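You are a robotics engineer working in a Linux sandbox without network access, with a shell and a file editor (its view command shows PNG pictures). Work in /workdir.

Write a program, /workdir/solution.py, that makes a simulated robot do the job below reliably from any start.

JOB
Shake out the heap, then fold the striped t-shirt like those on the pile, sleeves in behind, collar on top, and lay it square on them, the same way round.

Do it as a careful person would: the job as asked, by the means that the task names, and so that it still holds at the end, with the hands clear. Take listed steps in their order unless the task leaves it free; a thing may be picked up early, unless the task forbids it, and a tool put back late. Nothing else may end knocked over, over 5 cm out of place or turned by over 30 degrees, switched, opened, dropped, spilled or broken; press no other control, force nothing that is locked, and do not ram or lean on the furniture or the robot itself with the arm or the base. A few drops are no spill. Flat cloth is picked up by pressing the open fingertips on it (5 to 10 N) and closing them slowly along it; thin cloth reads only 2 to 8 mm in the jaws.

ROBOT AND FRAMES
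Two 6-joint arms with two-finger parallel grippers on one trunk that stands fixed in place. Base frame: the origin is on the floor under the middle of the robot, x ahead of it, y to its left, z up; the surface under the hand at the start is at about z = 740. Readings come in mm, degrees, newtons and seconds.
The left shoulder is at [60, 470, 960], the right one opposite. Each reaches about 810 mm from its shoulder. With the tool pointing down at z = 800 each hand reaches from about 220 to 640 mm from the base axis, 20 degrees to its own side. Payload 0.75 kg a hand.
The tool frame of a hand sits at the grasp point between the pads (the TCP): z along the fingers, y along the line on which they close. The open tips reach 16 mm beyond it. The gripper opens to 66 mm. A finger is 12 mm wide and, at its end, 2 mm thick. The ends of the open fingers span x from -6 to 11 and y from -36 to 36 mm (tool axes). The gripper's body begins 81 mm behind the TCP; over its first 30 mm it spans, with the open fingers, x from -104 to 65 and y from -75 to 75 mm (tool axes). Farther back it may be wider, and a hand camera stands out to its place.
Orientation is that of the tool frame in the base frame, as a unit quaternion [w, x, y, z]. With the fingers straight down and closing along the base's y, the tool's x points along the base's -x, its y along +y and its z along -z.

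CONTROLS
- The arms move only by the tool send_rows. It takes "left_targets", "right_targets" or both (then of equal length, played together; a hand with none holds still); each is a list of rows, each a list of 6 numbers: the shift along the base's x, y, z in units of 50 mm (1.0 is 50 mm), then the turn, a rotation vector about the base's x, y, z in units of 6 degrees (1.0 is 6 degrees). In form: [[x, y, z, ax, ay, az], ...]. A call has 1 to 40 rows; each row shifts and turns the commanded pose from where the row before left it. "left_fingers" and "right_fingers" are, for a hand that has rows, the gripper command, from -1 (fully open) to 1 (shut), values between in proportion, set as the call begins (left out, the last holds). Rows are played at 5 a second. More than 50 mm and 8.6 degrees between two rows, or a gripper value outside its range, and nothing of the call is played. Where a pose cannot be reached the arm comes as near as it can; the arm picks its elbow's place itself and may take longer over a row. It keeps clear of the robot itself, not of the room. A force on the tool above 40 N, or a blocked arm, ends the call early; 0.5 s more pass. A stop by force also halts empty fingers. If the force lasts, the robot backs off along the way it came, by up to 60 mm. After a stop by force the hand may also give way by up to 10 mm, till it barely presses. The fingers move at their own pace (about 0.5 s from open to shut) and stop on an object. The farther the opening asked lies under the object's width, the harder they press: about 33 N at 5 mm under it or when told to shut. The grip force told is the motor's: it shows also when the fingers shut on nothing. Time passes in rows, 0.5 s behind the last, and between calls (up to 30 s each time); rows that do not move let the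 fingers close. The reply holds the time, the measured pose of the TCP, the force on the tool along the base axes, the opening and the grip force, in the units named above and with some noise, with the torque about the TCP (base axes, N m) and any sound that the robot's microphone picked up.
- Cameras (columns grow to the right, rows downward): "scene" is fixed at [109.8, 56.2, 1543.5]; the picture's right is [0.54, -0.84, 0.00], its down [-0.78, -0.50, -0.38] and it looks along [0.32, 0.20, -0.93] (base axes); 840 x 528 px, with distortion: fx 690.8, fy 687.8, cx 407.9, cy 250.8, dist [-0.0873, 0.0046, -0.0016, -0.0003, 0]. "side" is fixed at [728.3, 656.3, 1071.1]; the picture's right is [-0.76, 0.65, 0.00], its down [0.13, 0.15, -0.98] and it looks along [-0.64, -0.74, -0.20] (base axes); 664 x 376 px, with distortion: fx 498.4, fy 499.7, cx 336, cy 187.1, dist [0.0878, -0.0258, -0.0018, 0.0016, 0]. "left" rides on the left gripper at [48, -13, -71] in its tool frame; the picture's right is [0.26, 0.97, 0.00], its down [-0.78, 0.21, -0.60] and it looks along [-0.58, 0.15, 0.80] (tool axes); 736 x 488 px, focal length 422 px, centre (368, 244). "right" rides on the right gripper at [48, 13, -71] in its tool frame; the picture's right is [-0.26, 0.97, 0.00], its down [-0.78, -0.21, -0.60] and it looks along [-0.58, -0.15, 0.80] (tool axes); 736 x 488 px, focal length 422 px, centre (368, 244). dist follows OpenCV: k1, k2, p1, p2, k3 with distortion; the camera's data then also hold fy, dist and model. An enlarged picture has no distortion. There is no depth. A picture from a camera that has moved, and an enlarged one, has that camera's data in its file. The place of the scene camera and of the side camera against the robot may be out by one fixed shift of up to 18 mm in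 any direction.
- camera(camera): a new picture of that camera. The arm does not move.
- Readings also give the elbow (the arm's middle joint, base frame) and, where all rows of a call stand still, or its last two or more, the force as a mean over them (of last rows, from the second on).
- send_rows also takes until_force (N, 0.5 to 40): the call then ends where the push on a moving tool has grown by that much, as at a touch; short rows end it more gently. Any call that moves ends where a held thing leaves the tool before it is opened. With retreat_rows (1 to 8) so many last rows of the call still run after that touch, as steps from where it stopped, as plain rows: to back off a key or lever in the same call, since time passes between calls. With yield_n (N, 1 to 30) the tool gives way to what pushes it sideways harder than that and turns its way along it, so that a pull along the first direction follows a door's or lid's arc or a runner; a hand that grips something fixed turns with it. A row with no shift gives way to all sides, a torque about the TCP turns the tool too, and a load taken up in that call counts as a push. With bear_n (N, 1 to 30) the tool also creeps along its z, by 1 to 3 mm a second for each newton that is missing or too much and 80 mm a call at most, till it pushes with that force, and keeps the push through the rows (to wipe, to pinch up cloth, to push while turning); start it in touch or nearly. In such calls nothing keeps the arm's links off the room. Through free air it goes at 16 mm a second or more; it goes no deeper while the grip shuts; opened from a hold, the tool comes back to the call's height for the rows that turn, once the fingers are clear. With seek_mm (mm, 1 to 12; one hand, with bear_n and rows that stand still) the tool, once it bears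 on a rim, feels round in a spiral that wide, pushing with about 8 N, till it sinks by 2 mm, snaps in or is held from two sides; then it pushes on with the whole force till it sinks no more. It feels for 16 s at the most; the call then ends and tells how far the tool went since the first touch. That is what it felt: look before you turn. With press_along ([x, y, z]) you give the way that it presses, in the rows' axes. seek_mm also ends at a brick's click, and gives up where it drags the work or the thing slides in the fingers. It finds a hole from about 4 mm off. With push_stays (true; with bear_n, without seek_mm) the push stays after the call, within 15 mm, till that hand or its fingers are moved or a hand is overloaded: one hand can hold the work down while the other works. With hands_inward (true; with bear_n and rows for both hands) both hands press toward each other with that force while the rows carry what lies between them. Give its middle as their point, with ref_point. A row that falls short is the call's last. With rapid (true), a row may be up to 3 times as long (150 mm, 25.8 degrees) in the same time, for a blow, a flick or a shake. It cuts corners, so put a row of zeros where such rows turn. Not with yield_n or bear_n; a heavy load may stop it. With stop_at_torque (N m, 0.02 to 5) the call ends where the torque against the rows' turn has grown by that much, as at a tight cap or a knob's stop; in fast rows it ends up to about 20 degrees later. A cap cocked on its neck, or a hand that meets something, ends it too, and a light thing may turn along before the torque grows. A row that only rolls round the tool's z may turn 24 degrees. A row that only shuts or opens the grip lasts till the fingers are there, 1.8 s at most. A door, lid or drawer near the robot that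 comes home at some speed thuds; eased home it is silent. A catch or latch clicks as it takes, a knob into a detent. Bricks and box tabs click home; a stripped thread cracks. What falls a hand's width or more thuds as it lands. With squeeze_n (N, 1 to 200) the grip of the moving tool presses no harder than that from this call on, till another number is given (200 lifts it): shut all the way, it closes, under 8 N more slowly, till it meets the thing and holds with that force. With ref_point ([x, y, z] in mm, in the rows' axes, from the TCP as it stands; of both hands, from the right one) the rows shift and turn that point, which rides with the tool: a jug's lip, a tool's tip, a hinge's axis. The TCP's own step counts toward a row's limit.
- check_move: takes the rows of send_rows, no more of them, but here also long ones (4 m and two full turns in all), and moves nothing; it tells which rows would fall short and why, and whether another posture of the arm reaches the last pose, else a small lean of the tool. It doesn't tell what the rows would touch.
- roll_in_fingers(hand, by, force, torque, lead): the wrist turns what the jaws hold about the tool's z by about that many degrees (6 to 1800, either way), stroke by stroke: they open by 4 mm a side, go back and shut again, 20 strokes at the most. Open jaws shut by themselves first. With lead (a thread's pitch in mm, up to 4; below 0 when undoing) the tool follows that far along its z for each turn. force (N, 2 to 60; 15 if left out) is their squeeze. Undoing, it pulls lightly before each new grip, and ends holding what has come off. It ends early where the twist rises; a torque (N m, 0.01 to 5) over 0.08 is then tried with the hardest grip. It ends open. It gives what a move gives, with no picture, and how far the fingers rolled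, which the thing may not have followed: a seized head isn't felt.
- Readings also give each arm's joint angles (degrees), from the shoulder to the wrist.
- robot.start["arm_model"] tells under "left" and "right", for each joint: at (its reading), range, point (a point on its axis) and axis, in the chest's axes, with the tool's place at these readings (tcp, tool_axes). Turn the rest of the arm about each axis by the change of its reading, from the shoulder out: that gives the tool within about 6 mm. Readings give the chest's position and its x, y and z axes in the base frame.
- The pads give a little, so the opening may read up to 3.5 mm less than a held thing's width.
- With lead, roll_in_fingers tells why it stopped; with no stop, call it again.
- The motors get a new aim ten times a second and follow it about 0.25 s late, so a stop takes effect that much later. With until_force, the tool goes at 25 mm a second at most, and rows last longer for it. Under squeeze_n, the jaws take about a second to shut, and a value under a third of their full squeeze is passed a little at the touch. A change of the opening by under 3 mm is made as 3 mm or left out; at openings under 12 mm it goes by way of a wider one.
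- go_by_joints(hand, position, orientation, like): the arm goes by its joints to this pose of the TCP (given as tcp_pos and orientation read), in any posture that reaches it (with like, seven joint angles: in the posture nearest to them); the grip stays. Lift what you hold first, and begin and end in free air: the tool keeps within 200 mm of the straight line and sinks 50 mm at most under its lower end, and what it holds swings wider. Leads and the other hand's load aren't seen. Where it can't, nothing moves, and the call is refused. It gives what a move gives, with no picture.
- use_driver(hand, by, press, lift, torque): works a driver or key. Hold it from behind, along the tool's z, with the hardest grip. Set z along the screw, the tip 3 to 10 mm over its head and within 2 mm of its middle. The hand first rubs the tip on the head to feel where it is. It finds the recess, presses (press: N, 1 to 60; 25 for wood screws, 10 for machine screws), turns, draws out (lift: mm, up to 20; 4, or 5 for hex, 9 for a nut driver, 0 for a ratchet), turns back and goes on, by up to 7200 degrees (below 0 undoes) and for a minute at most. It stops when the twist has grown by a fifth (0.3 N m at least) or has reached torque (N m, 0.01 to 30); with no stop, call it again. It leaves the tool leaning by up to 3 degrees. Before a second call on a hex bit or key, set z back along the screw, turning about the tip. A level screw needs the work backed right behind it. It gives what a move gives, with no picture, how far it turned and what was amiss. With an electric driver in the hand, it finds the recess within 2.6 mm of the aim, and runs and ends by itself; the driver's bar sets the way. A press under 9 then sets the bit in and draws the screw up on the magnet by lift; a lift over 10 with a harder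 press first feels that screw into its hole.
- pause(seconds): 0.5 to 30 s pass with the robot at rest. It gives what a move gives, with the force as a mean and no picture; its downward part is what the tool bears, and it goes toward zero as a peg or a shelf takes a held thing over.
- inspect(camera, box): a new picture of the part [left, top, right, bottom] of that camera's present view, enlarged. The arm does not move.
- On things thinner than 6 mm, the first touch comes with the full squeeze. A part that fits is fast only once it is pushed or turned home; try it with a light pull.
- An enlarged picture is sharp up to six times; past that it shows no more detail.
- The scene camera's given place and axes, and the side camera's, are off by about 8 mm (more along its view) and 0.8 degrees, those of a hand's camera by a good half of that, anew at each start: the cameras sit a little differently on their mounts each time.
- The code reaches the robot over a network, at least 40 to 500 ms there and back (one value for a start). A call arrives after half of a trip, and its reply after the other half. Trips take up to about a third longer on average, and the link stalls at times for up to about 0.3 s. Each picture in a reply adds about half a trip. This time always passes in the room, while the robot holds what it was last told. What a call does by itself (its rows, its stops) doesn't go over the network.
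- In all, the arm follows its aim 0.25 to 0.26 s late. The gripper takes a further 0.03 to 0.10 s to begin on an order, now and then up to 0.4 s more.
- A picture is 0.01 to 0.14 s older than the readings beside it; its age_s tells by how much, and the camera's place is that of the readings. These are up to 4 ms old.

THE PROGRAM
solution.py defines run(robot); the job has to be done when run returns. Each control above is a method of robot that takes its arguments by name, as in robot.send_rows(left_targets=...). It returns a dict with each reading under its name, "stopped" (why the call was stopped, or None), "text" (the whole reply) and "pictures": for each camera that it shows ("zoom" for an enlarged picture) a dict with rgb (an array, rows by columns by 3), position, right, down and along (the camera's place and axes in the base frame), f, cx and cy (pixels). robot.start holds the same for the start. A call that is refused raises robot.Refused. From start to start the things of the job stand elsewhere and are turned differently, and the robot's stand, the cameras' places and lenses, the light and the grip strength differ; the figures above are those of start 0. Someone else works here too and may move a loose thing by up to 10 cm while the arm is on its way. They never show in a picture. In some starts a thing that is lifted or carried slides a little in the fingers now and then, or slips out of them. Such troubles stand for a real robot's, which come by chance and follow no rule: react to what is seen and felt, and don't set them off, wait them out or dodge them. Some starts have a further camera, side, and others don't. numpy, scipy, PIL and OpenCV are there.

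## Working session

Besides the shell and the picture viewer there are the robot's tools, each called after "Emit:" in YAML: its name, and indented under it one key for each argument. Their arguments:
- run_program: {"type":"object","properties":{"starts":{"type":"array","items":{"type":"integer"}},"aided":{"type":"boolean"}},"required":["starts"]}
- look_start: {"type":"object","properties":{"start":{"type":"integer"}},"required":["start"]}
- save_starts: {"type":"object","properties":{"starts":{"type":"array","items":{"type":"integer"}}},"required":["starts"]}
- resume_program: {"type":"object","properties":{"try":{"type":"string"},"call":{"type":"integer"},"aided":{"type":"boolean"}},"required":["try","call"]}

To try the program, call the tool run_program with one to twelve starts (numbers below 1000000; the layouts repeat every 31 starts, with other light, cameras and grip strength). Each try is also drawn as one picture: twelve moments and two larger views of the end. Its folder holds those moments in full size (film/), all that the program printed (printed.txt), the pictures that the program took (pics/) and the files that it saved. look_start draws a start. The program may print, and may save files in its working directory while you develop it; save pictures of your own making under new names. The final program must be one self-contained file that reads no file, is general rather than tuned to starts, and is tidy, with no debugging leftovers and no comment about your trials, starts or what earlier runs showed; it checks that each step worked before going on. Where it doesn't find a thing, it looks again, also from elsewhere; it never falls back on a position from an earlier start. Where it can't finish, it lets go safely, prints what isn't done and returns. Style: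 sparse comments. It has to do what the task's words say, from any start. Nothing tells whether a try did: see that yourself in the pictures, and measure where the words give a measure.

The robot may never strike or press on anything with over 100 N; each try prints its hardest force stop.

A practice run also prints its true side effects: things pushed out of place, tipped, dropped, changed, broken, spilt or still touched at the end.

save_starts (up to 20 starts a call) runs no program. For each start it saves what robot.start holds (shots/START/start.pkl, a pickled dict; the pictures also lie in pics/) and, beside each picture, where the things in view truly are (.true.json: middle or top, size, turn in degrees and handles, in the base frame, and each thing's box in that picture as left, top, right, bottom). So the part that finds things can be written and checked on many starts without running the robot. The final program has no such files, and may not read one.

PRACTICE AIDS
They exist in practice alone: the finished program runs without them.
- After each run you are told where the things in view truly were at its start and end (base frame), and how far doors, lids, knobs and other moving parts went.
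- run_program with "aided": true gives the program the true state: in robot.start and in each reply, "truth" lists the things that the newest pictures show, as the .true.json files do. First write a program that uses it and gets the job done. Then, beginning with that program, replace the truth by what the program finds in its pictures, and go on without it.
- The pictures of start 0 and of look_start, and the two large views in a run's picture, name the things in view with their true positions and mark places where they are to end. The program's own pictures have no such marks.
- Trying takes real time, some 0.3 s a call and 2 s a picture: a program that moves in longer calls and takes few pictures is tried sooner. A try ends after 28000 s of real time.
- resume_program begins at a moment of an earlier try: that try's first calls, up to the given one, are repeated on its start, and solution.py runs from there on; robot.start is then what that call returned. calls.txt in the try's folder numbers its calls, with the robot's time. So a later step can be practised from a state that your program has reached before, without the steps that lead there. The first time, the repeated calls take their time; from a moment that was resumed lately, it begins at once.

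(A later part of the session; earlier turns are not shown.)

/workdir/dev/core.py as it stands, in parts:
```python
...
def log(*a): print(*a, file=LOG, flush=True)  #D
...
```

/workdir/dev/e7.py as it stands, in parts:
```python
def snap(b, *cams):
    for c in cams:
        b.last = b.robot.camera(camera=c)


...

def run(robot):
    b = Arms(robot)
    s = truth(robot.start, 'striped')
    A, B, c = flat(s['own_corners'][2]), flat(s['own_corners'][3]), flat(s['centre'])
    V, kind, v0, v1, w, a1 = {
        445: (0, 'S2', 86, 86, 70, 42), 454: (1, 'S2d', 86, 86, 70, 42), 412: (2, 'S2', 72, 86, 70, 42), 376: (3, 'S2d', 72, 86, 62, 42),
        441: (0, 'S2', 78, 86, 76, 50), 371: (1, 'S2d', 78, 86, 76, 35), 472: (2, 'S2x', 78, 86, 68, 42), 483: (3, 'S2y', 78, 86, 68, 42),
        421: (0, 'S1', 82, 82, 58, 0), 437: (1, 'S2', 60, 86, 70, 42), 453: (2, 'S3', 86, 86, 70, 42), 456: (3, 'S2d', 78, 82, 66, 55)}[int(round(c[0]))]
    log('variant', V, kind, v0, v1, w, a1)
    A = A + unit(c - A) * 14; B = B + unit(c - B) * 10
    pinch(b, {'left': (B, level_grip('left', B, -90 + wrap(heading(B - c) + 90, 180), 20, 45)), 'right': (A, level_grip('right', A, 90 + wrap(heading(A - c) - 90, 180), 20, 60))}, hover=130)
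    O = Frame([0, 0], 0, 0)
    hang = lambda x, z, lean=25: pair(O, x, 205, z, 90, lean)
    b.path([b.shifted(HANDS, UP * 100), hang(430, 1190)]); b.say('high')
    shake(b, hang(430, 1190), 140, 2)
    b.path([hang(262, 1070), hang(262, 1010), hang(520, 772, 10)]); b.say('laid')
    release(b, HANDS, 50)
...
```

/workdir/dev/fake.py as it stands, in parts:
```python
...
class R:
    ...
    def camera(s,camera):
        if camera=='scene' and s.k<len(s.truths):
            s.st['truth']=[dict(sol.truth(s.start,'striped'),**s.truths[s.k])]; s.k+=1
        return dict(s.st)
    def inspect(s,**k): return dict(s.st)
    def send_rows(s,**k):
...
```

Emit:
run_program:
  starts: [5,8,9,10,13,20,2,6,21,22,27,28]
  aided: true

```text
start 5: the program crashed; ended at 22 s after 9 calls; force stops 0; side effects: none; picture: runs/011_start5/film.png
truly, at the start (base frame, mm): striped t-shirt middle [445.0, -12.0, 772.0], its own corners (two of the hem, then the upper outer ends) [[366.0, -1.0, 741.0], [439.0, -8.0, 741.0], [474.0, -119.0, 741.0], [406.0, 74.0, 741.0]], the middle of its top edge [522.0, -51.0, 745.0], 20% lying open; folded red t-shirt middle [372.0, 438.0, 801.0], turned -95.0 degrees; yo-yo middle [240.0, -320.0, 755.0], turned 90.0 degrees; folded grey t-shirt middle [375.0, 429.0, 780.0], turned -94.0 degrees; folded yellow t-shirt middle [375.0, 438.0, 759.0], turned -96.0 degrees; t-shirt board middle [375.0, 437.0, 744.0], turned -95.0 degrees; green shorts middle [423.0, -419.0, 768.0], its own corners (two of the hem, then the upper outer ends) [[377.0, -402.0, 741.0], [404.0, -511.0, 741.0], [454.0, -472.0, 743.0], [471.0, -435.0, 741.0]], the middle of its top edge [543.0, -430.0, 756.0], 25% lying open
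truly, at the end (base frame, mm): striped t-shirt middle [443.0, 30.0, 748.0], its own corners (two of the hem, then the upper outer ends) [[250.0, 177.0, 742.0], [259.0, -134.0, 750.0], [521.0, -197.0, 748.0], [524.0, 213.0, 762.0]], the middle of its top edge [427.0, 25.0, 742.0], 68% lying open; folded red t-shirt middle [372.0, 438.0, 801.0], turned -95.0 degrees; folded grey t-shirt middle [375.0, 429.0, 780.0], turned -94.0 degrees; green shorts middle [423.0, -419.0, 768.0], its own corners (two of the hem, then the upper outer ends) [[377.0, -402.0, 741.0], [404.0, -511.0, 741.0], [454.0, -472.0, 743.0], [471.0, -435.0, 741.0]], the middle of its top edge [543.0, -430.0, 756.0], 25% lying open; folded yellow t-shirt middle [375.0, 438.0, 759.0], turned -96.0 degrees; t-shirt board middle [375.0, 437.0, 744.0], turned -95.0 degrees; yo-yo middle [240.0, -320.0, 755.0], turned 90.0 degrees
Traceback (most recent call last):
  File "solution.py", line 282, in run
    look(b, 'first')
    ~~~~^^^^^^^^^^^^
  File "solution.py", line 195, in look
    aside(b); snap(b, 'scene'); b.say(tag)
                                ~~~~~^^^^^
  File "solution.py", line 178, in say
    log(f"{tag} t={r['t']} real={time.time()-self.t0:.0f}", *[f"{h[0]}:{self.pose(h)[0]} e{self.pose(h)[0]-self.aim[h][0]} F{np.array(r[h+'_ft_force'])} w{r[h+'_gripper_width']}" for h in HANDS])  #D
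                   ~^^^^^
KeyError: 't'

start 8: the program crashed; ended at 26 s after 9 calls; force stops 0; side effects: none; picture: runs/011_start8/film.png
truly, at the start (base frame, mm): striped t-shirt middle [454.0, 79.0, 772.0], its own corners (two of the hem, then the upper outer ends) [[376.0, 64.0, 741.0], [447.0, 81.0, 741.0], [515.0, -13.0, 741.0], [390.0, 148.0, 741.0]], the middle of its top edge [540.0, 66.0, 745.0], 20% lying open; folded red t-shirt middle [320.0, 440.0, 801.0], turned -88.0 degrees; folded grey t-shirt middle [327.0, 438.0, 780.0], turned -87.0 degrees; yo-yo middle [240.0, -320.0, 755.0], turned 90.0 degrees; folded yellow t-shirt middle [323.0, 440.0, 759.0], turned -89.0 degrees; t-shirt board middle [323.0, 439.0, 744.0], turned -88.0 degrees; green shorts middle [423.0, -419.0, 768.0], its own corners (two of the hem, then the upper outer ends) [[377.0, -402.0, 741.0], [404.0, -511.0, 741.0], [454.0, -472.0, 743.0], [471.0, -435.0, 741.0]], the middle of its top edge [543.0, -430.0, 756.0], 25% lying open; whistle middle [213.0, -441.0, 749.0], turned -98.0 degrees
truly, at the end (base frame, mm): striped t-shirt middle [431.0, 15.0, 748.0], its own corners (two of the hem, then the upper outer ends) [[249.0, 187.0, 742.0], [226.0, -122.0, 750.0], [513.0, -215.0, 747.0], [531.0, 197.0, 755.0]], the middle of its top edge [429.0, -7.0, 743.0], 68% lying open; folded red t-shirt middle [320.0, 440.0, 801.0], turned -88.0 degrees; folded grey t-shirt middle [327.0, 438.0, 780.0], turned -87.0 degrees; green shorts middle [423.0, -419.0, 768.0], its own corners (two of the hem, then the upper outer ends) [[377.0, -402.0, 741.0], [404.0, -511.0, 741.0], [454.0, -472.0, 743.0], [471.0, -435.0, 741.0]], the middle of its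 top edge [543.0, -430.0, 756.0], 25% lying open; folded yellow t-shirt middle [323.0, 440.0, 759.0], turned -89.0 degrees; t-shirt board middle [323.0, 439.0, 744.0], turned -88.0 degrees; yo-yo middle [240.0, -320.0, 755.0], turned 90.0 degrees; whistle middle [213.0, -441.0, 749.0], turned -98.0 degrees
Traceback (most recent call last):
  File "solution.py", line 282, in run
    look(b, 'first')
    ~~~~^^^^^^^^^^^^
  File "solution.py", line 195, in look
    aside(b); snap(b, 'scene'); b.say(tag)
                                ~~~~~^^^^^
  File "solution.py", line 178, in say
    log(f"{tag} t={r['t']} real={time.time()-self.t0:.0f}", *[f"{h[0]}:{self.pose(h)[0]} e{self.pose(h)[0]-self.aim[h][0]} F{np.array(r[h+'_ft_force'])} w{r[h+'_gripper_width']}" for h in HANDS])  #D
                   ~^^^^^
KeyError: 't'

start 9: the program crashed; ended at 29 s after 9 calls; force stops 0; side effects: none; picture: runs/011_start9/film.png
truly, at the start (base frame, mm): striped t-shirt middle [412.0, 65.0, 772.0], its own corners (two of the hem, then the upper outer ends) [[333.0, 72.0, 741.0], [406.0, 70.0, 741.0], [447.0, -40.0, 741.0], [369.0, 149.0, 741.0]], the middle of its top edge [492.0, 30.0, 745.0], 20% lying open; yo-yo middle [240.0, -320.0, 755.0], turned 90.0 degrees; green shorts middle [423.0, -419.0, 768.0], its own corners (two of the hem, then the upper outer ends) [[378.0, -402.0, 741.0], [404.0, -511.0, 741.0], [454.0, -472.0, 743.0], [471.0, -435.0, 741.0]], the middle of its top edge [543.0, -429.0, 756.0], 25% lying open; folded red t-shirt middle [342.0, 409.0, 801.0], turned -99.0 degrees; folded grey t-shirt middle [345.0, 398.0, 780.0], turned -98.0 degrees; folded yellow t-shirt middle [345.0, 409.0, 759.0], turned -100.0 degrees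; whistle middle [213.0, -441.0, 749.0], turned -98.0 degrees; t-shirt board middle [346.0, 408.0, 744.0], turned -99.0 degrees
truly, at the end (base frame, mm): striped t-shirt middle [449.0, 32.0, 748.0], its own corners (two of the hem, then the upper outer ends) [[259.0, 180.0, 742.0], [270.0, -129.0, 749.0], [533.0, -190.0, 755.0], [511.0, 207.0, 746.0]], the middle of its top edge [428.0, 27.0, 742.0], 66% lying open; folded red t-shirt middle [342.0, 409.0, 801.0], turned -99.0 degrees; folded grey t-shirt middle [345.0, 398.0, 780.0], turned -98.0 degrees; green shorts middle [423.0, -419.0, 768.0], its own corners (two of the hem, then the upper outer ends) [[378.0, -402.0, 741.0], [404.0, -511.0, 741.0], [454.0, -472.0, 743.0], [471.0, -435.0, 741.0]], the middle of its top edge [543.0, -429.0, 756.0], 25% lying open; folded yellow t-shirt middle [345.0, 409.0, 759.0], turned -100.0 degrees; t-shirt board middle [346.0, 408.0, 744.0], turned -99.0 degrees; yo-yo middle [240.0, -320.0, 755.0], turned 90.0 degrees; whistle middle [213.0, -441.0, 749.0], turned -98.0 degrees
Traceback (most recent call last):
  File "solution.py", line 282, in run
    look(b, 'first')
    ~~~~^^^^^^^^^^^^
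  File "solution.py", line 195, in look
    aside(b); snap(b, 'scene'); b.say(tag)
                                ~~~~~^^^^^
  File "solution.py", line 178, in say
    log(f"{tag} t={r['t']} real={time.time()-self.t0:.0f}", *[f"{h[0]}:{self.pose(h)[0]} e{self.pose(h)[0]-self.aim[h][0]} F{np.array(r[h+'_ft_force'])} w{r[h+'_gripper_width']}" for h in HANDS])  #D
                   ~^^^^^
KeyError: 't'

start 10: the program crashed; ended at 21 s after 9 calls; force stops 0; side effects: none; picture: runs/011_start10/film.png
truly, at the start (base frame, mm): striped t-shirt middle [376.0, 78.0, 772.0], its own corners (two of the hem, then the upper outer ends) [[297.0, 77.0, 741.0], [370.0, 82.0, 741.0], [422.0, -22.0, 741.0], [324.0, 157.0, 741.0]], the middle of its top edge [459.0, 52.0, 745.0], 20% lying open; folded red t-shirt middle [379.0, 439.0, 801.0], turned -78.0 degrees; folded grey t-shirt middle [386.0, 441.0, 780.0], turned -78.0 degrees; folded yellow t-shirt middle [382.0, 440.0, 759.0], turned -79.0 degrees; t-shirt board middle [383.0, 439.0, 744.0], turned -78.0 degrees; yo-yo middle [240.0, -320.0, 755.0], turned 90.0 degrees; green shorts middle [423.0, -419.0, 768.0], its own corners (two of the hem, then the upper outer ends) [[377.0, -402.0, 741.0], [404.0, -511.0, 741.0], [454.0, -472.0, 743.0], [471.0, -435.0, 741.0]], the middle of its top edge [543.0, -430.0, 756.0], 25% lying open
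truly, at the end (base frame, mm): striped t-shirt middle [449.0, 36.0, 748.0], its own corners (two of the hem, then the upper outer ends) [[260.0, 182.0, 742.0], [270.0, -129.0, 750.0], [536.0, -189.0, 750.0], [526.0, 220.0, 757.0]], the middle of its top edge [427.0, 31.0, 743.0], 66% lying open; folded red t-shirt middle [379.0, 439.0, 801.0], turned -78.0 degrees; folded grey t-shirt middle [386.0, 441.0, 780.0], turned -78.0 degrees; green shorts middle [423.0, -419.0, 768.0], its own corners (two of the hem, then the upper outer ends) [[377.0, -402.0, 741.0], [404.0, -511.0, 741.0], [454.0, -472.0, 743.0], [471.0, -435.0, 741.0]], the middle of its top edge [543.0, -430.0, 756.0], 25% lying open; folded yellow t-shirt middle [382.0, 440.0, 759.0], turned -79.0 degrees; t-shirt board middle [383.0, 439.0, 744.0], turned -78.0 degrees; yo-yo middle [240.0, -320.0, 755.0], turned 90.0 degrees; whistle middle [213.0, -441.0, 749.0], turned -98.0 degrees
Traceback (most recent call last):
  File "solution.py", line 282, in run
    look(b, 'first')
    ~~~~^^^^^^^^^^^^
  File "solution.py", line 195, in look
    aside(b); snap(b, 'scene'); b.say(tag)
                                ~~~~~^^^^^
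  File "solution.py", line 178, in say
    log(f"{tag} t={r['t']} real={time.time()-self.t0:.0f}", *[f"{h[0]}:{self.pose(h)[0]} e{self.pose(h)[0]-self.aim[h][0]} F{np.array(r[h+'_ft_force'])} w{r[h+'_gripper_width']}" for h in HANDS])  #D
                   ~^^^^^
KeyError: 't'

start 13: the program crashed; ended at 29 s after 9 calls; force stops 0; side effects: none; picture: runs/011_start13/film.png
truly, at the start (base frame, mm): striped t-shirt middle [441.0, 90.0, 772.0], its own corners (two of the hem, then the upper outer ends) [[362.0, 100.0, 741.0], [435.0, 95.0, 741.0], [471.0, -16.0, 741.0], [401.0, 176.0, 741.0]], the middle of its top edge [519.0, 52.0, 745.0], 21% lying open; folded red t-shirt middle [357.0, 420.0, 801.0], turned -79.0 degrees; folded grey t-shirt middle [364.0, 421.0, 780.0], turned -78.0 degrees; folded yellow t-shirt middle [360.0, 420.0, 759.0], turned -79.0 degrees; t-shirt board middle [361.0, 419.0, 744.0], turned -79.0 degrees; yo-yo middle [240.0, -320.0, 755.0], turned 90.0 degrees; green shorts middle [423.0, -419.0, 768.0], its own corners (two of the hem, then the upper outer ends) [[378.0, -402.0, 741.0], [404.0, -511.0, 741.0], [454.0, -472.0, 743.0], [471.0, -435.0, 741.0]], the middle of its top edge [543.0, -429.0, 756.0], 25% lying open; whistle middle [213.0, -441.0, 749.0], turned -98.0 degrees
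truly, at the end (base frame, mm): striped t-shirt middle [447.0, 29.0, 748.0], its own corners (two of the hem, then the upper outer ends) [[257.0, 174.0, 742.0], [270.0, -132.0, 751.0], [531.0, -197.0, 758.0], [523.0, 207.0, 764.0]], the middle of its top edge [422.0, 27.0, 744.0], 66% lying open; folded red t-shirt middle [357.0, 420.0, 801.0], turned -79.0 degrees; folded grey t-shirt middle [364.0, 421.0, 780.0], turned -78.0 degrees; green shorts middle [423.0, -419.0, 768.0], its own corners (two of the hem, then the upper outer ends) [[378.0, -402.0, 741.0], [404.0, -511.0, 741.0], [454.0, -472.0, 743.0], [471.0, -435.0, 741.0]], the middle of its top edge [543.0, -429.0, 756.0], 25% lying open; folded yellow t-shirt middle [360.0, 420.0, 759.0], turned -79.0 degrees; t-shirt board middle [361.0, 419.0, 744.0], turned -79.0 degrees; yo-yo middle [240.0, -320.0, 755.0], turned 90.0 degrees; whistle middle [213.0, -441.0, 749.0], turned -98.0 degrees
Traceback (most recent call last):
  File "solution.py", line 282, in run
    look(b, 'first')
    ~~~~^^^^^^^^^^^^
  File "solution.py", line 195, in look
    aside(b); snap(b, 'scene'); b.say(tag)
                                ~~~~~^^^^^
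  File "solution.py", line 178, in say
    log(f"{tag} t={r['t']} real={time.time()-self.t0:.0f}", *[f"{h[0]}:{self.pose(h)[0]} e{self.pose(h)[0]-self.aim[h][0]} F{np.array(r[h+'_ft_force'])} w{r[h+'_gripper_width']}" for h in HANDS])  #D
                   ~^^^^^
KeyError: 't'

start 20: the program crashed; ended at 25 s after 9 calls; force stops 0; side effects: none; picture: runs/011_start20/film.png
truly, at the start (base frame, mm): striped t-shirt middle [371.0, 9.0, 772.0], its own corners (two of the hem, then the upper outer ends) [[292.0, 14.0, 741.0], [365.0, 13.0, 741.0], [408.0, -95.0, 741.0], [326.0, 92.0, 741.0]], the middle of its top edge [452.0, -24.0, 745.0], 20% lying open; yo-yo middle [240.0, -320.0, 755.0], turned 90.0 degrees; folded red t-shirt middle [396.0, 425.0, 801.0], turned -99.0 degrees; green shorts middle [423.0, -419.0, 768.0], its own corners (two of the hem, then the upper outer ends) [[377.0, -402.0, 741.0], [404.0, -511.0, 741.0], [454.0, -472.0, 743.0], [471.0, -435.0, 741.0]], the middle of its top edge [543.0, -430.0, 756.0], 25% lying open; folded grey t-shirt middle [399.0, 414.0, 780.0], turned -99.0 degrees; folded yellow t-shirt middle [399.0, 425.0, 759.0], turned -100.0 degrees; whistle middle [213.0, -441.0, 749.0], turned -98.0 degrees; t-shirt board middle [399.0, 424.0, 744.0], turned -99.0 degrees
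truly, at the end (base frame, mm): striped t-shirt middle [442.0, 22.0, 748.0], its own corners (two of the hem, then the upper outer ends) [[248.0, 162.0, 742.0], [264.0, -142.0, 752.0], [523.0, -200.0, 755.0], [526.0, 215.0, 758.0]], the middle of its top edge [422.0, 13.0, 742.0], 67% lying open; folded red t-shirt middle [396.0, 425.0, 801.0], turned -99.0 degrees; folded grey t-shirt middle [399.0, 414.0, 780.0], turned -99.0 degrees; green shorts middle [423.0, -419.0, 768.0], its own corners (two of the hem, then the upper outer ends) [[377.0, -402.0, 741.0], [404.0, -511.0, 741.0], [454.0, -472.0, 743.0], [471.0, -435.0, 741.0]], the middle of its top edge [543.0, -430.0, 756.0], 25% lying open; folded yellow t-shirt middle [399.0, 425.0, 759.0], turned -100.0 degrees; t-shirt board middle [399.0, 424.0, 744.0], turned -99.0 degrees; yo-yo middle [240.0, -320.0, 755.0], turned 90.0 degrees; whistle middle [213.0, -441.0, 749.0], turned -98.0 degrees
Traceback (most recent call last):
  File "solution.py", line 282, in run
    look(b, 'first')
    ~~~~^^^^^^^^^^^^
  File "solution.py", line 195, in look
    aside(b); snap(b, 'scene'); b.say(tag)
                                ~~~~~^^^^^
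  File "solution.py", line 178, in say
    log(f"{tag} t={r['t']} real={time.time()-self.t0:.0f}", *[f"{h[0]}:{self.pose(h)[0]} e{self.pose(h)[0]-self.aim[h][0]} F{np.array(r[h+'_ft_force'])} w{r[h+'_gripper_width']}" for h in HANDS])  #D
                   ~^^^^^
KeyError: 't'

start 2: the program crashed; ended at 22 s after 9 calls; force stops 0; side effects: none; picture: runs/011_start2/film.png
truly, at the start (base frame, mm): striped t-shirt middle [472.0, 54.0, 772.0], its own corners (two of the hem, then the upper outer ends) [[396.0, 77.0, 741.0], [467.0, 59.0, 741.0], [485.0, -56.0, 741.0], [447.0, 145.0, 741.0]], the middle of its top edge [543.0, 4.0, 745.0], 20% lying open; yo-yo middle [240.0, -320.0, 755.0], turned 90.0 degrees; folded red t-shirt middle [311.0, 448.0, 801.0], turned -84.0 degrees; folded grey t-shirt middle [318.0, 449.0, 780.0], turned -83.0 degrees; folded yellow t-shirt middle [314.0, 448.0, 759.0], turned -85.0 degrees; t-shirt board middle [315.0, 447.0, 744.0], turned -84.0 degrees
truly, at the end (base frame, mm): striped t-shirt middle [448.0, 9.0, 748.0], its own corners (two of the hem, then the upper outer ends) [[272.0, 180.0, 742.0], [254.0, -129.0, 742.0], [512.0, -225.0, 748.0], [533.0, 177.0, 743.0]], the middle of its top edge [425.0, 5.0, 742.0], 67% lying open; folded red t-shirt middle [311.0, 448.0, 801.0], turned -84.0 degrees; green shorts middle [423.0, -419.0, 768.0], its own corners (two of the hem, then the upper outer ends) [[377.0, -402.0, 741.0], [404.0, -511.0, 741.0], [454.0, -472.0, 743.0], [471.0, -435.0, 741.0]], the middle of its top edge [543.0, -430.0, 756.0], 25% lying open; folded grey t-shirt middle [318.0, 449.0, 780.0], turned -83.0 degrees; folded yellow t-shirt middle [314.0, 448.0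, 759.0], turned -85.0 degrees; yo-yo middle [240.0, -320.0, 755.0], turned 90.0 degrees; t-shirt board middle [315.0, 447.0, 744.0], turned -84.0 degrees; whistle middle [213.0, -441.0, 749.0], turned -98.0 degrees
Traceback (most recent call last):
  File "solution.py", line 282, in run
    look(b, 'first')
    ~~~~^^^^^^^^^^^^
  File "solution.py", line 195, in look
    aside(b); snap(b, 'scene'); b.say(tag)
                                ~~~~~^^^^^
  File "solution.py", line 178, in say
    log(f"{tag} t={r['t']} real={time.time()-self.t0:.0f}", *[f"{h[0]}:{self.pose(h)[0]} e{self.pose(h)[0]-self.aim[h][0]} F{np.array(r[h+'_ft_force'])} w{r[h+'_gripper_width']}" for h in HANDS])  #D
                   ~^^^^^
KeyError: 't'

start 6: the program crashed; ended at 25 s after 9 calls; force stops 0; side effects: none; picture: runs/011_start6/film.png
truly, at the start (base frame, mm): striped t-shirt middle [483.0, -6.0, 772.0], its own corners (two of the hem, then the upper outer ends) [[404.0, -3.0, 741.0], [477.0, -2.0, 741.0], [522.0, -109.0, 741.0], [436.0, 76.0, 741.0]], the middle of its top edge [564.0, -37.0, 745.0], 21% lying open; folded red t-shirt middle [387.0, 466.0, 801.0], turned -73.0 degrees; folded grey t-shirt middle [393.0, 464.0, 780.0], turned -72.0 degrees; folded yellow t-shirt middle [390.0, 467.0, 759.0], turned -74.0 degrees; t-shirt board middle [391.0, 466.0, 744.0], turned -73.0 degrees; green shorts middle [423.0, -419.0, 768.0], its own corners (two of the hem, then the upper outer ends) [[377.0, -402.0, 741.0], [404.0, -511.0, 741.0], [454.0, -472.0, 743.0], [471.0, -435.0, 741.0]], the middle of its top edge [543.0, -430.0, 756.0], 25% lying open; whistle middle [213.0, -441.0, 749.0], turned -98.0 degrees
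truly, at the end (base frame, mm): striped t-shirt middle [443.0, 33.0, 749.0], its own corners (two of the hem, then the upper outer ends) [[246.0, 178.0, 742.0], [261.0, -133.0, 750.0], [525.0, -196.0, 746.0], [522.0, 218.0, 759.0]], the middle of its top edge [427.0, 26.0, 743.0], 68% lying open; folded red t-shirt middle [387.0, 466.0, 801.0], turned -73.0 degrees; folded grey t-shirt middle [393.0, 464.0, 780.0], turned -72.0 degrees; green shorts middle [423.0, -419.0, 768.0], its own corners (two of the hem, then the upper outer ends) [[377.0, -402.0, 741.0], [404.0, -511.0, 741.0], [454.0, -472.0, 743.0], [471.0, -435.0, 741.0]], the middle of its top edge [543.0, -430.0, 756.0], 25% lying open; folded yellow t-shirt middle [390.0, 467.0, 759.0], turned -74.0 degrees; yo-yo middle [240.0, -320.0, 755.0], turned 90.0 degrees; t-shirt board middle [391.0, 466.0, 744.0], turned -73.0 degrees; whistle middle [213.0, -441.0, 749.0], turned -98.0 degrees
Traceback (most recent call last):
  File "solution.py", line 282, in run
    look(b, 'first')
    ~~~~^^^^^^^^^^^^
  File "solution.py", line 195, in look
    aside(b); snap(b, 'scene'); b.say(tag)
                                ~~~~~^^^^^
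  File "solution.py", line 178, in say
    log(f"{tag} t={r['t']} real={time.time()-self.t0:.0f}", *[f"{h[0]}:{self.pose(h)[0]} e{self.pose(h)[0]-self.aim[h][0]} F{np.array(r[h+'_ft_force'])} w{r[h+'_gripper_width']}" for h in HANDS])  #D
                   ~^^^^^
KeyError: 't'

start 21: the program crashed; ended at 23 s after 9 calls; force stops 0; side effects: none; picture: runs/011_start21/film.png
truly, at the start (base frame, mm): striped t-shirt middle [421.0, -4.0, 772.0], its own corners (two of the hem, then the upper outer ends) [[343.0, -18.0, 741.0], [414.0, -2.0, 741.0], [481.0, -97.0, 741.0], [358.0, 66.0, 741.0]], the middle of its top edge [507.0, -17.0, 745.0], 21% lying open; yo-yo middle [240.0, -320.0, 755.0], turned 90.0 degrees; folded red t-shirt middle [380.0, 468.0, 801.0], turned -120.0 degrees; folded grey t-shirt middle [379.0, 466.0, 780.0], turned -120.0 degrees; green shorts middle [423.0, -419.0, 768.0], its own corners (two of the hem, then the upper outer ends) [[377.0, -402.0, 741.0], [404.0, -511.0, 741.0], [454.0, -472.0, 743.0], [471.0, -435.0, 741.0]], the middle of its top edge [543.0, -430.0, 756.0], 25% lying open; folded yellow t-shirt middle [382.0, 467.0, 759.0], turned -121.0 degrees; t-shirt board middle [382.0, 465.0, 744.0], turned -120.0 degrees; whistle middle [213.0, -441.0, 749.0], turned -98.0 degrees
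truly, at the end (base frame, mm): striped t-shirt middle [444.0, 19.0, 748.0], its own corners (two of the hem, then the upper outer ends) [[256.0, 177.0, 742.0], [256.0, -132.0, 751.0], [512.0, -216.0, 747.0], [529.0, 202.0, 757.0]], the middle of its top edge [431.0, 14.0, 742.0], 68% lying open; folded red t-shirt middle [380.0, 468.0, 801.0], turned -120.0 degrees; folded grey t-shirt middle [379.0, 466.0, 780.0], turned -120.0 degrees; green shorts middle [423.0, -419.0, 768.0], its own corners (two of the hem, then the upper outer ends) [[377.0, -402.0, 741.0], [404.0, -511.0, 741.0], [454.0, -472.0, 743.0], [471.0, -435.0, 741.0]], the middle of its top edge [543.0, -430.0, 756.0], 25% lying open; folded yellow t-shirt middle [382.0, 467.0, 759.0], turned -121.0 degrees; yo-yo middle [240.0, -320.0, 755.0], turned 90.0 degrees; t-shirt board middle [382.0, 465.0, 744.0], turned -120.0 degrees; whistle middle [213.0, -441.0, 749.0], turned -98.0 degrees
Traceback (most recent call last):
  File "solution.py", line 282, in run
    look(b, 'first')
    ~~~~^^^^^^^^^^^^
  File "solution.py", line 195, in look
    aside(b); snap(b, 'scene'); b.say(tag)
                                ~~~~~^^^^^
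  File "solution.py", line 178, in say
    log(f"{tag} t={r['t']} real={time.time()-self.t0:.0f}", *[f"{h[0]}:{self.pose(h)[0]} e{self.pose(h)[0]-self.aim[h][0]} F{np.array(r[h+'_ft_force'])} w{r[h+'_gripper_width']}" for h in HANDS])  #D
                   ~^^^^^
KeyError: 't'

start 22: the program crashed; ended at 26 s after 9 calls; force stops 0; side effects: none; picture: runs/011_start22/film.png
truly, at the start (base frame, mm): striped t-shirt middle [437.0, 51.0, 772.0], its own corners (two of the hem, then the upper outer ends) [[361.0, 74.0, 741.0], [432.0, 56.0, 741.0], [449.0, -59.0, 741.0], [412.0, 142.0, 741.0]], the middle of its top edge [508.0, 0.0, 745.0], 21% lying open; yo-yo middle [240.0, -320.0, 755.0], turned 90.0 degrees; folded red t-shirt middle [334.0, 426.0, 801.0], turned -64.0 degrees; folded grey t-shirt middle [339.0, 419.0, 780.0], turned -63.0 degrees; folded yellow t-shirt middle [336.0, 427.0, 759.0], turned -65.0 degrees; green shorts middle [423.0, -419.0, 768.0], its own corners (two of the hem, then the upper outer ends) [[377.0, -402.0, 741.0], [404.0, -511.0, 741.0], [454.0, -472.0, 743.0], [471.0, -435.0, 741.0]], the middle of its top edge [543.0, -430.0, 756.0], 25% lying open; t-shirt board middle [337.0, 427.0, 744.0], turned -64.0 degrees; whistle middle [213.0, -441.0, 749.0], turned -98.0 degrees
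truly, at the end (base frame, mm): striped t-shirt middle [447.0, 12.0, 747.0], its own corners (two of the hem, then the upper outer ends) [[262.0, 175.0, 742.0], [256.0, -137.0, 750.0], [513.0, -225.0, 747.0], [556.0, 194.0, 755.0]], the middle of its top edge [429.0, 9.0, 742.0], 69% lying open; folded red t-shirt middle [334.0, 426.0, 801.0], turned -64.0 degrees; folded grey t-shirt middle [339.0, 419.0, 780.0], turned -63.0 degrees; green shorts middle [423.0, -419.0, 768.0], its own corners (two of the hem, then the upper outer ends) [[377.0, -402.0, 741.0], [404.0, -511.0, 741.0], [454.0, -472.0, 743.0], [471.0, -435.0, 741.0]], the middle of its top edge [543.0, -430.0, 756.0], 25% lying open; folded yellow t-shirt middle [336.0, 427.0, 759.0], turned -65.0 degrees; t-shirt board middle [337.0, 427.0, 744.0], turned -64.0 degrees; yo-yo middle [240.0, -320.0, 755.0], turned 90.0 degrees; whistle middle [213.0, -441.0, 749.0], turned -98.0 degrees
Traceback (most recent call last):
  File "solution.py", line 282, in run
    look(b, 'first')
    ~~~~^^^^^^^^^^^^
  File "solution.py", line 195, in look
    aside(b); snap(b, 'scene'); b.say(tag)
                                ~~~~~^^^^^
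  File "solution.py", line 178, in say
    log(f"{tag} t={r['t']} real={time.time()-self.t0:.0f}", *[f"{h[0]}:{self.pose(h)[0]} e{self.pose(h)[0]-self.aim[h][0]} F{np.array(r[h+'_ft_force'])} w{r[h+'_gripper_width']}" for h in HANDS])  #D
                   ~^^^^^
KeyError: 't'

start 27: the program crashed; ended at 22 s after 9 calls; force stops 0; side effects: none; picture: runs/011_start27/film.png
truly, at the start (base frame, mm): striped t-shirt middle [453.0, 12.0, 772.0], its own corners (two of the hem, then the upper outer ends) [[374.0, 21.0, 741.0], [447.0, 16.0, 741.0], [484.0, -94.0, 741.0], [412.0, 97.0, 741.0]], the middle of its top edge [531.0, -25.0, 745.0], 20% lying open; yo-yo middle [240.0, -320.0, 755.0], turned 90.0 degrees; folded red t-shirt middle [395.0, 439.0, 801.0], turned -65.0 degrees; folded grey t-shirt middle [400.0, 432.0, 780.0], turned -65.0 degrees; green shorts middle [423.0, -419.0, 768.0], its own corners (two of the hem, then the upper outer ends) [[377.0, -402.0, 741.0], [404.0, -511.0, 741.0], [454.0, -472.0, 743.0], [471.0, -435.0, 741.0]], the middle of its top edge [543.0, -430.0, 756.0], 25% lying open; folded yellow t-shirt middle [397.0, 440.0, 759.0], turned -66.0 degrees; t-shirt board middle [398.0, 440.0, 744.0], turned -66.0 degrees; whistle middle [213.0, -441.0, 749.0], turned -98.0 degrees
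truly, at the end (base frame, mm): striped t-shirt middle [447.0, 15.0, 747.0], its own corners (two of the hem, then the upper outer ends) [[259.0, 176.0, 742.0], [257.0, -135.0, 750.0], [512.0, -220.0, 747.0], [552.0, 200.0, 756.0]], the middle of its top edge [431.0, 11.0, 743.0], 68% lying open; folded red t-shirt middle [395.0, 439.0, 801.0], turned -65.0 degrees; folded grey t-shirt middle [400.0, 432.0, 780.0], turned -65.0 degrees; green shorts middle [423.0, -419.0, 768.0], its own corners (two of the hem, then the upper outer ends) [[377.0, -402.0, 741.0], [404.0, -511.0, 741.0], [454.0, -472.0, 743.0], [471.0, -435.0, 741.0]], the middle of its top edge [543.0, -430.0, 756.0], 25% lying open; folded yellow t-shirt middle [397.0, 440.0, 759.0], turned -66.0 degrees; t-shirt board middle [398.0, 440.0, 744.0], turned -66.0 degrees; yo-yo middle [240.0, -320.0, 755.0], turned 90.0 degrees; whistle middle [213.0, -441.0, 749.0], turned -98.0 degrees
Traceback (most recent call last):
  File "solution.py", line 282, in run
    look(b, 'first')
    ~~~~^^^^^^^^^^^^
  File "solution.py", line 195, in look
    aside(b); snap(b, 'scene'); b.say(tag)
                                ~~~~~^^^^^
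  File "solution.py", line 178, in say
    log(f"{tag} t={r['t']} real={time.time()-self.t0:.0f}", *[f"{h[0]}:{self.pose(h)[0]} e{self.pose(h)[0]-self.aim[h][0]} F{np.array(r[h+'_ft_force'])} w{r[h+'_gripper_width']}" for h in HANDS])  #D
                   ~^^^^^
KeyError: 't'

start 28: the program crashed; ended at 21 s after 9 calls; force stops 0; side effects: none; picture: runs/011_start28/film.png
truly, at the start (base frame, mm): striped t-shirt middle [456.0, -15.0, 772.0], its own corners (two of the hem, then the upper outer ends) [[377.0, -16.0, 741.0], [450.0, -11.0, 741.0], [501.0, -115.0, 741.0], [405.0, 65.0, 741.0]], the middle of its top edge [539.0, -41.0, 745.0], 21% lying open; yo-yo middle [240.0, -320.0, 755.0], turned 90.0 degrees; folded red t-shirt middle [333.0, 418.0, 801.0], turned -61.0 degrees; green shorts middle [423.0, -419.0, 768.0], its own corners (two of the hem, then the upper outer ends) [[378.0, -402.0, 741.0], [404.0, -511.0, 741.0], [454.0, -472.0, 743.0], [471.0, -435.0, 741.0]], the middle of its top edge [543.0, -429.0, 756.0], 25% lying open; folded grey t-shirt middle [338.0, 412.0, 780.0], turned -60.0 degrees; folded yellow t-shirt middle [335.0, 419.0, 759.0], turned -62.0 degrees; whistle middle [213.0, -441.0, 749.0], turned -98.0 degrees; t-shirt board middle [336.0, 419.0, 744.0], turned -61.0 degrees
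truly, at the end (base frame, mm): striped t-shirt middle [442.0, 13.0, 748.0], its own corners (two of the hem, then the upper outer ends) [[249.0, 161.0, 742.0], [266.0, -147.0, 752.0], [511.0, -219.0, 749.0], [530.0, 206.0, 759.0]], the middle of its top edge [430.0, 10.0, 742.0], 66% lying open; folded red t-shirt middle [333.0, 418.0, 801.0], turned -61.0 degrees; folded grey t-shirt middle [338.0, 412.0, 780.0], turned -60.0 degrees; green shorts middle [423.0, -419.0, 768.0], its own corners (two of the hem, then the upper outer ends) [[378.0, -402.0, 741.0], [404.0, -511.0, 741.0], [454.0, -472.0, 743.0], [471.0, -435.0, 741.0]], the middle of its top edge [543.0, -429.0, 756.0], 25% lying open; folded yellow t-shirt middle [335.0, 419.0, 759.0], turned -62.0 degrees; t-shirt board middle [336.0, 419.0, 744.0], turned -61.0 degrees; yo-yo middle [240.0, -320.0, 755.0], turned 90.0 degrees; whistle middle [213.0, -441.0, 749.0], turned -98.0 degrees
Traceback (most recent call last):
  File "solution.py", line 282, in run
    look(b, 'first')
    ~~~~^^^^^^^^^^^^
  File "solution.py", line 195, in look
    aside(b); snap(b, 'scene'); b.say(tag)
                                ~~~~~^^^^^
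  File "solution.py", line 178, in say
    log(f"{tag} t={r['t']} real={time.time()-self.t0:.0f}", *[f"{h[0]}:{self.pose(h)[0]} e{self.pose(h)[0]-self.aim[h][0]} F{np.array(r[h+'_ft_force'])} w{r[h+'_gripper_width']}" for h in HANDS])  #D
                   ~^^^^^
KeyError: 't'
```

```bash
cd /workdir; python3 - <<'E'
s=open('dev/e7.py').read()
s=s.replace("b.last = b.robot.camera(camera=c)","b.last = dict(b.last, truth=b.robot.camera(camera=c).get('truth'))")
s=s.replace("def run(robot):\n","def run(robot):\n    try:\n        work(robot)\n    except Exception:\n        import traceback; log(traceback.format_exc()); print('EXC')\n\n\ndef work(robot):\n")
open('dev/e7.py','w').write(s)
s=open('dev/fake.py').read()
s=s.replace("s.k+=1\n        return dict(s.st)","s.k+=1\n        return {k:s.st[k] for k in ('truth','pictures','text','stopped')}")
open('dev/fake.py','w').write(s)
E
cat dev/core.py dev/e7.py > solution.py; python3 dev/fake.py 5 27 21| awk '$4<8 || /calls|EXC/'; PER=6 python3 dev/show.py 011 220 scene "slice(0,1)"; cat runs/011_start5/log.txt | cut -c1-220
```

```text
5 calls 49 t 120
27 calls 53 t 131
21 calls 46 t 114
variant 0 S2 86 86 70 42
press t=4.5 real=14 l:[411.  65. 745.] e[ 1. -0. 12.] F[-4.  4. 13.] w40.2 r:[ 468. -104.  748.] e[-2.  2. 15.] F[-13. -10.  16.] w39.4
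    hem [366.  -1. 741.] [439.  -8. 741.] slv [ 478. -116.  741.] [407.  72. 741.] neck [522. -51. 745.] 0.2 851.0
shut t=6.7 real=53 l:[409.  62. 746.] e[-1. -3. 13.] F[-5.  3. 12.] w4.3 r:[ 470. -103.  748.] e[ 0.  2. 15.] F[-8. -5. 14.] w3.0
    hem [366.   0. 741.] [439.  -8. 741.] slv [ 473. -115.  748.] [408.  69. 748.] neck [523. -52. 745.] 0.19 850.0
high t=10.0 real=175 l:[ 428.  204. 1192.] e[-2. -1.  2.] F[-8.  1. -5.] w4.1 r:[ 433. -199. 1181.] e[ 3.  6. -9.] F[ -7.  -0. -11.] w3.0
    hem [407. 178. 920.] [ 408. -114.  909.] slv [ 434. -210. 1180.] [ 427.  210. 1194.] neck [ 436.   20. 1091.] 0.16 1209.0
laid t=16.7 real=378 l:[511. 205. 774.] e[-9. -0.  2.] F[-14.   5.   2.] w4.1 r:[ 509. -200.  777.] e[-11.   5.   5.] F[-14.  -6.   2.] w3.0
    hem [251. 176. 742.] [ 252. -133.  750.] slv [ 509. -211.  780.] [511. 210. 778.] neck [429.  18. 742.] 0.64 797.0
```

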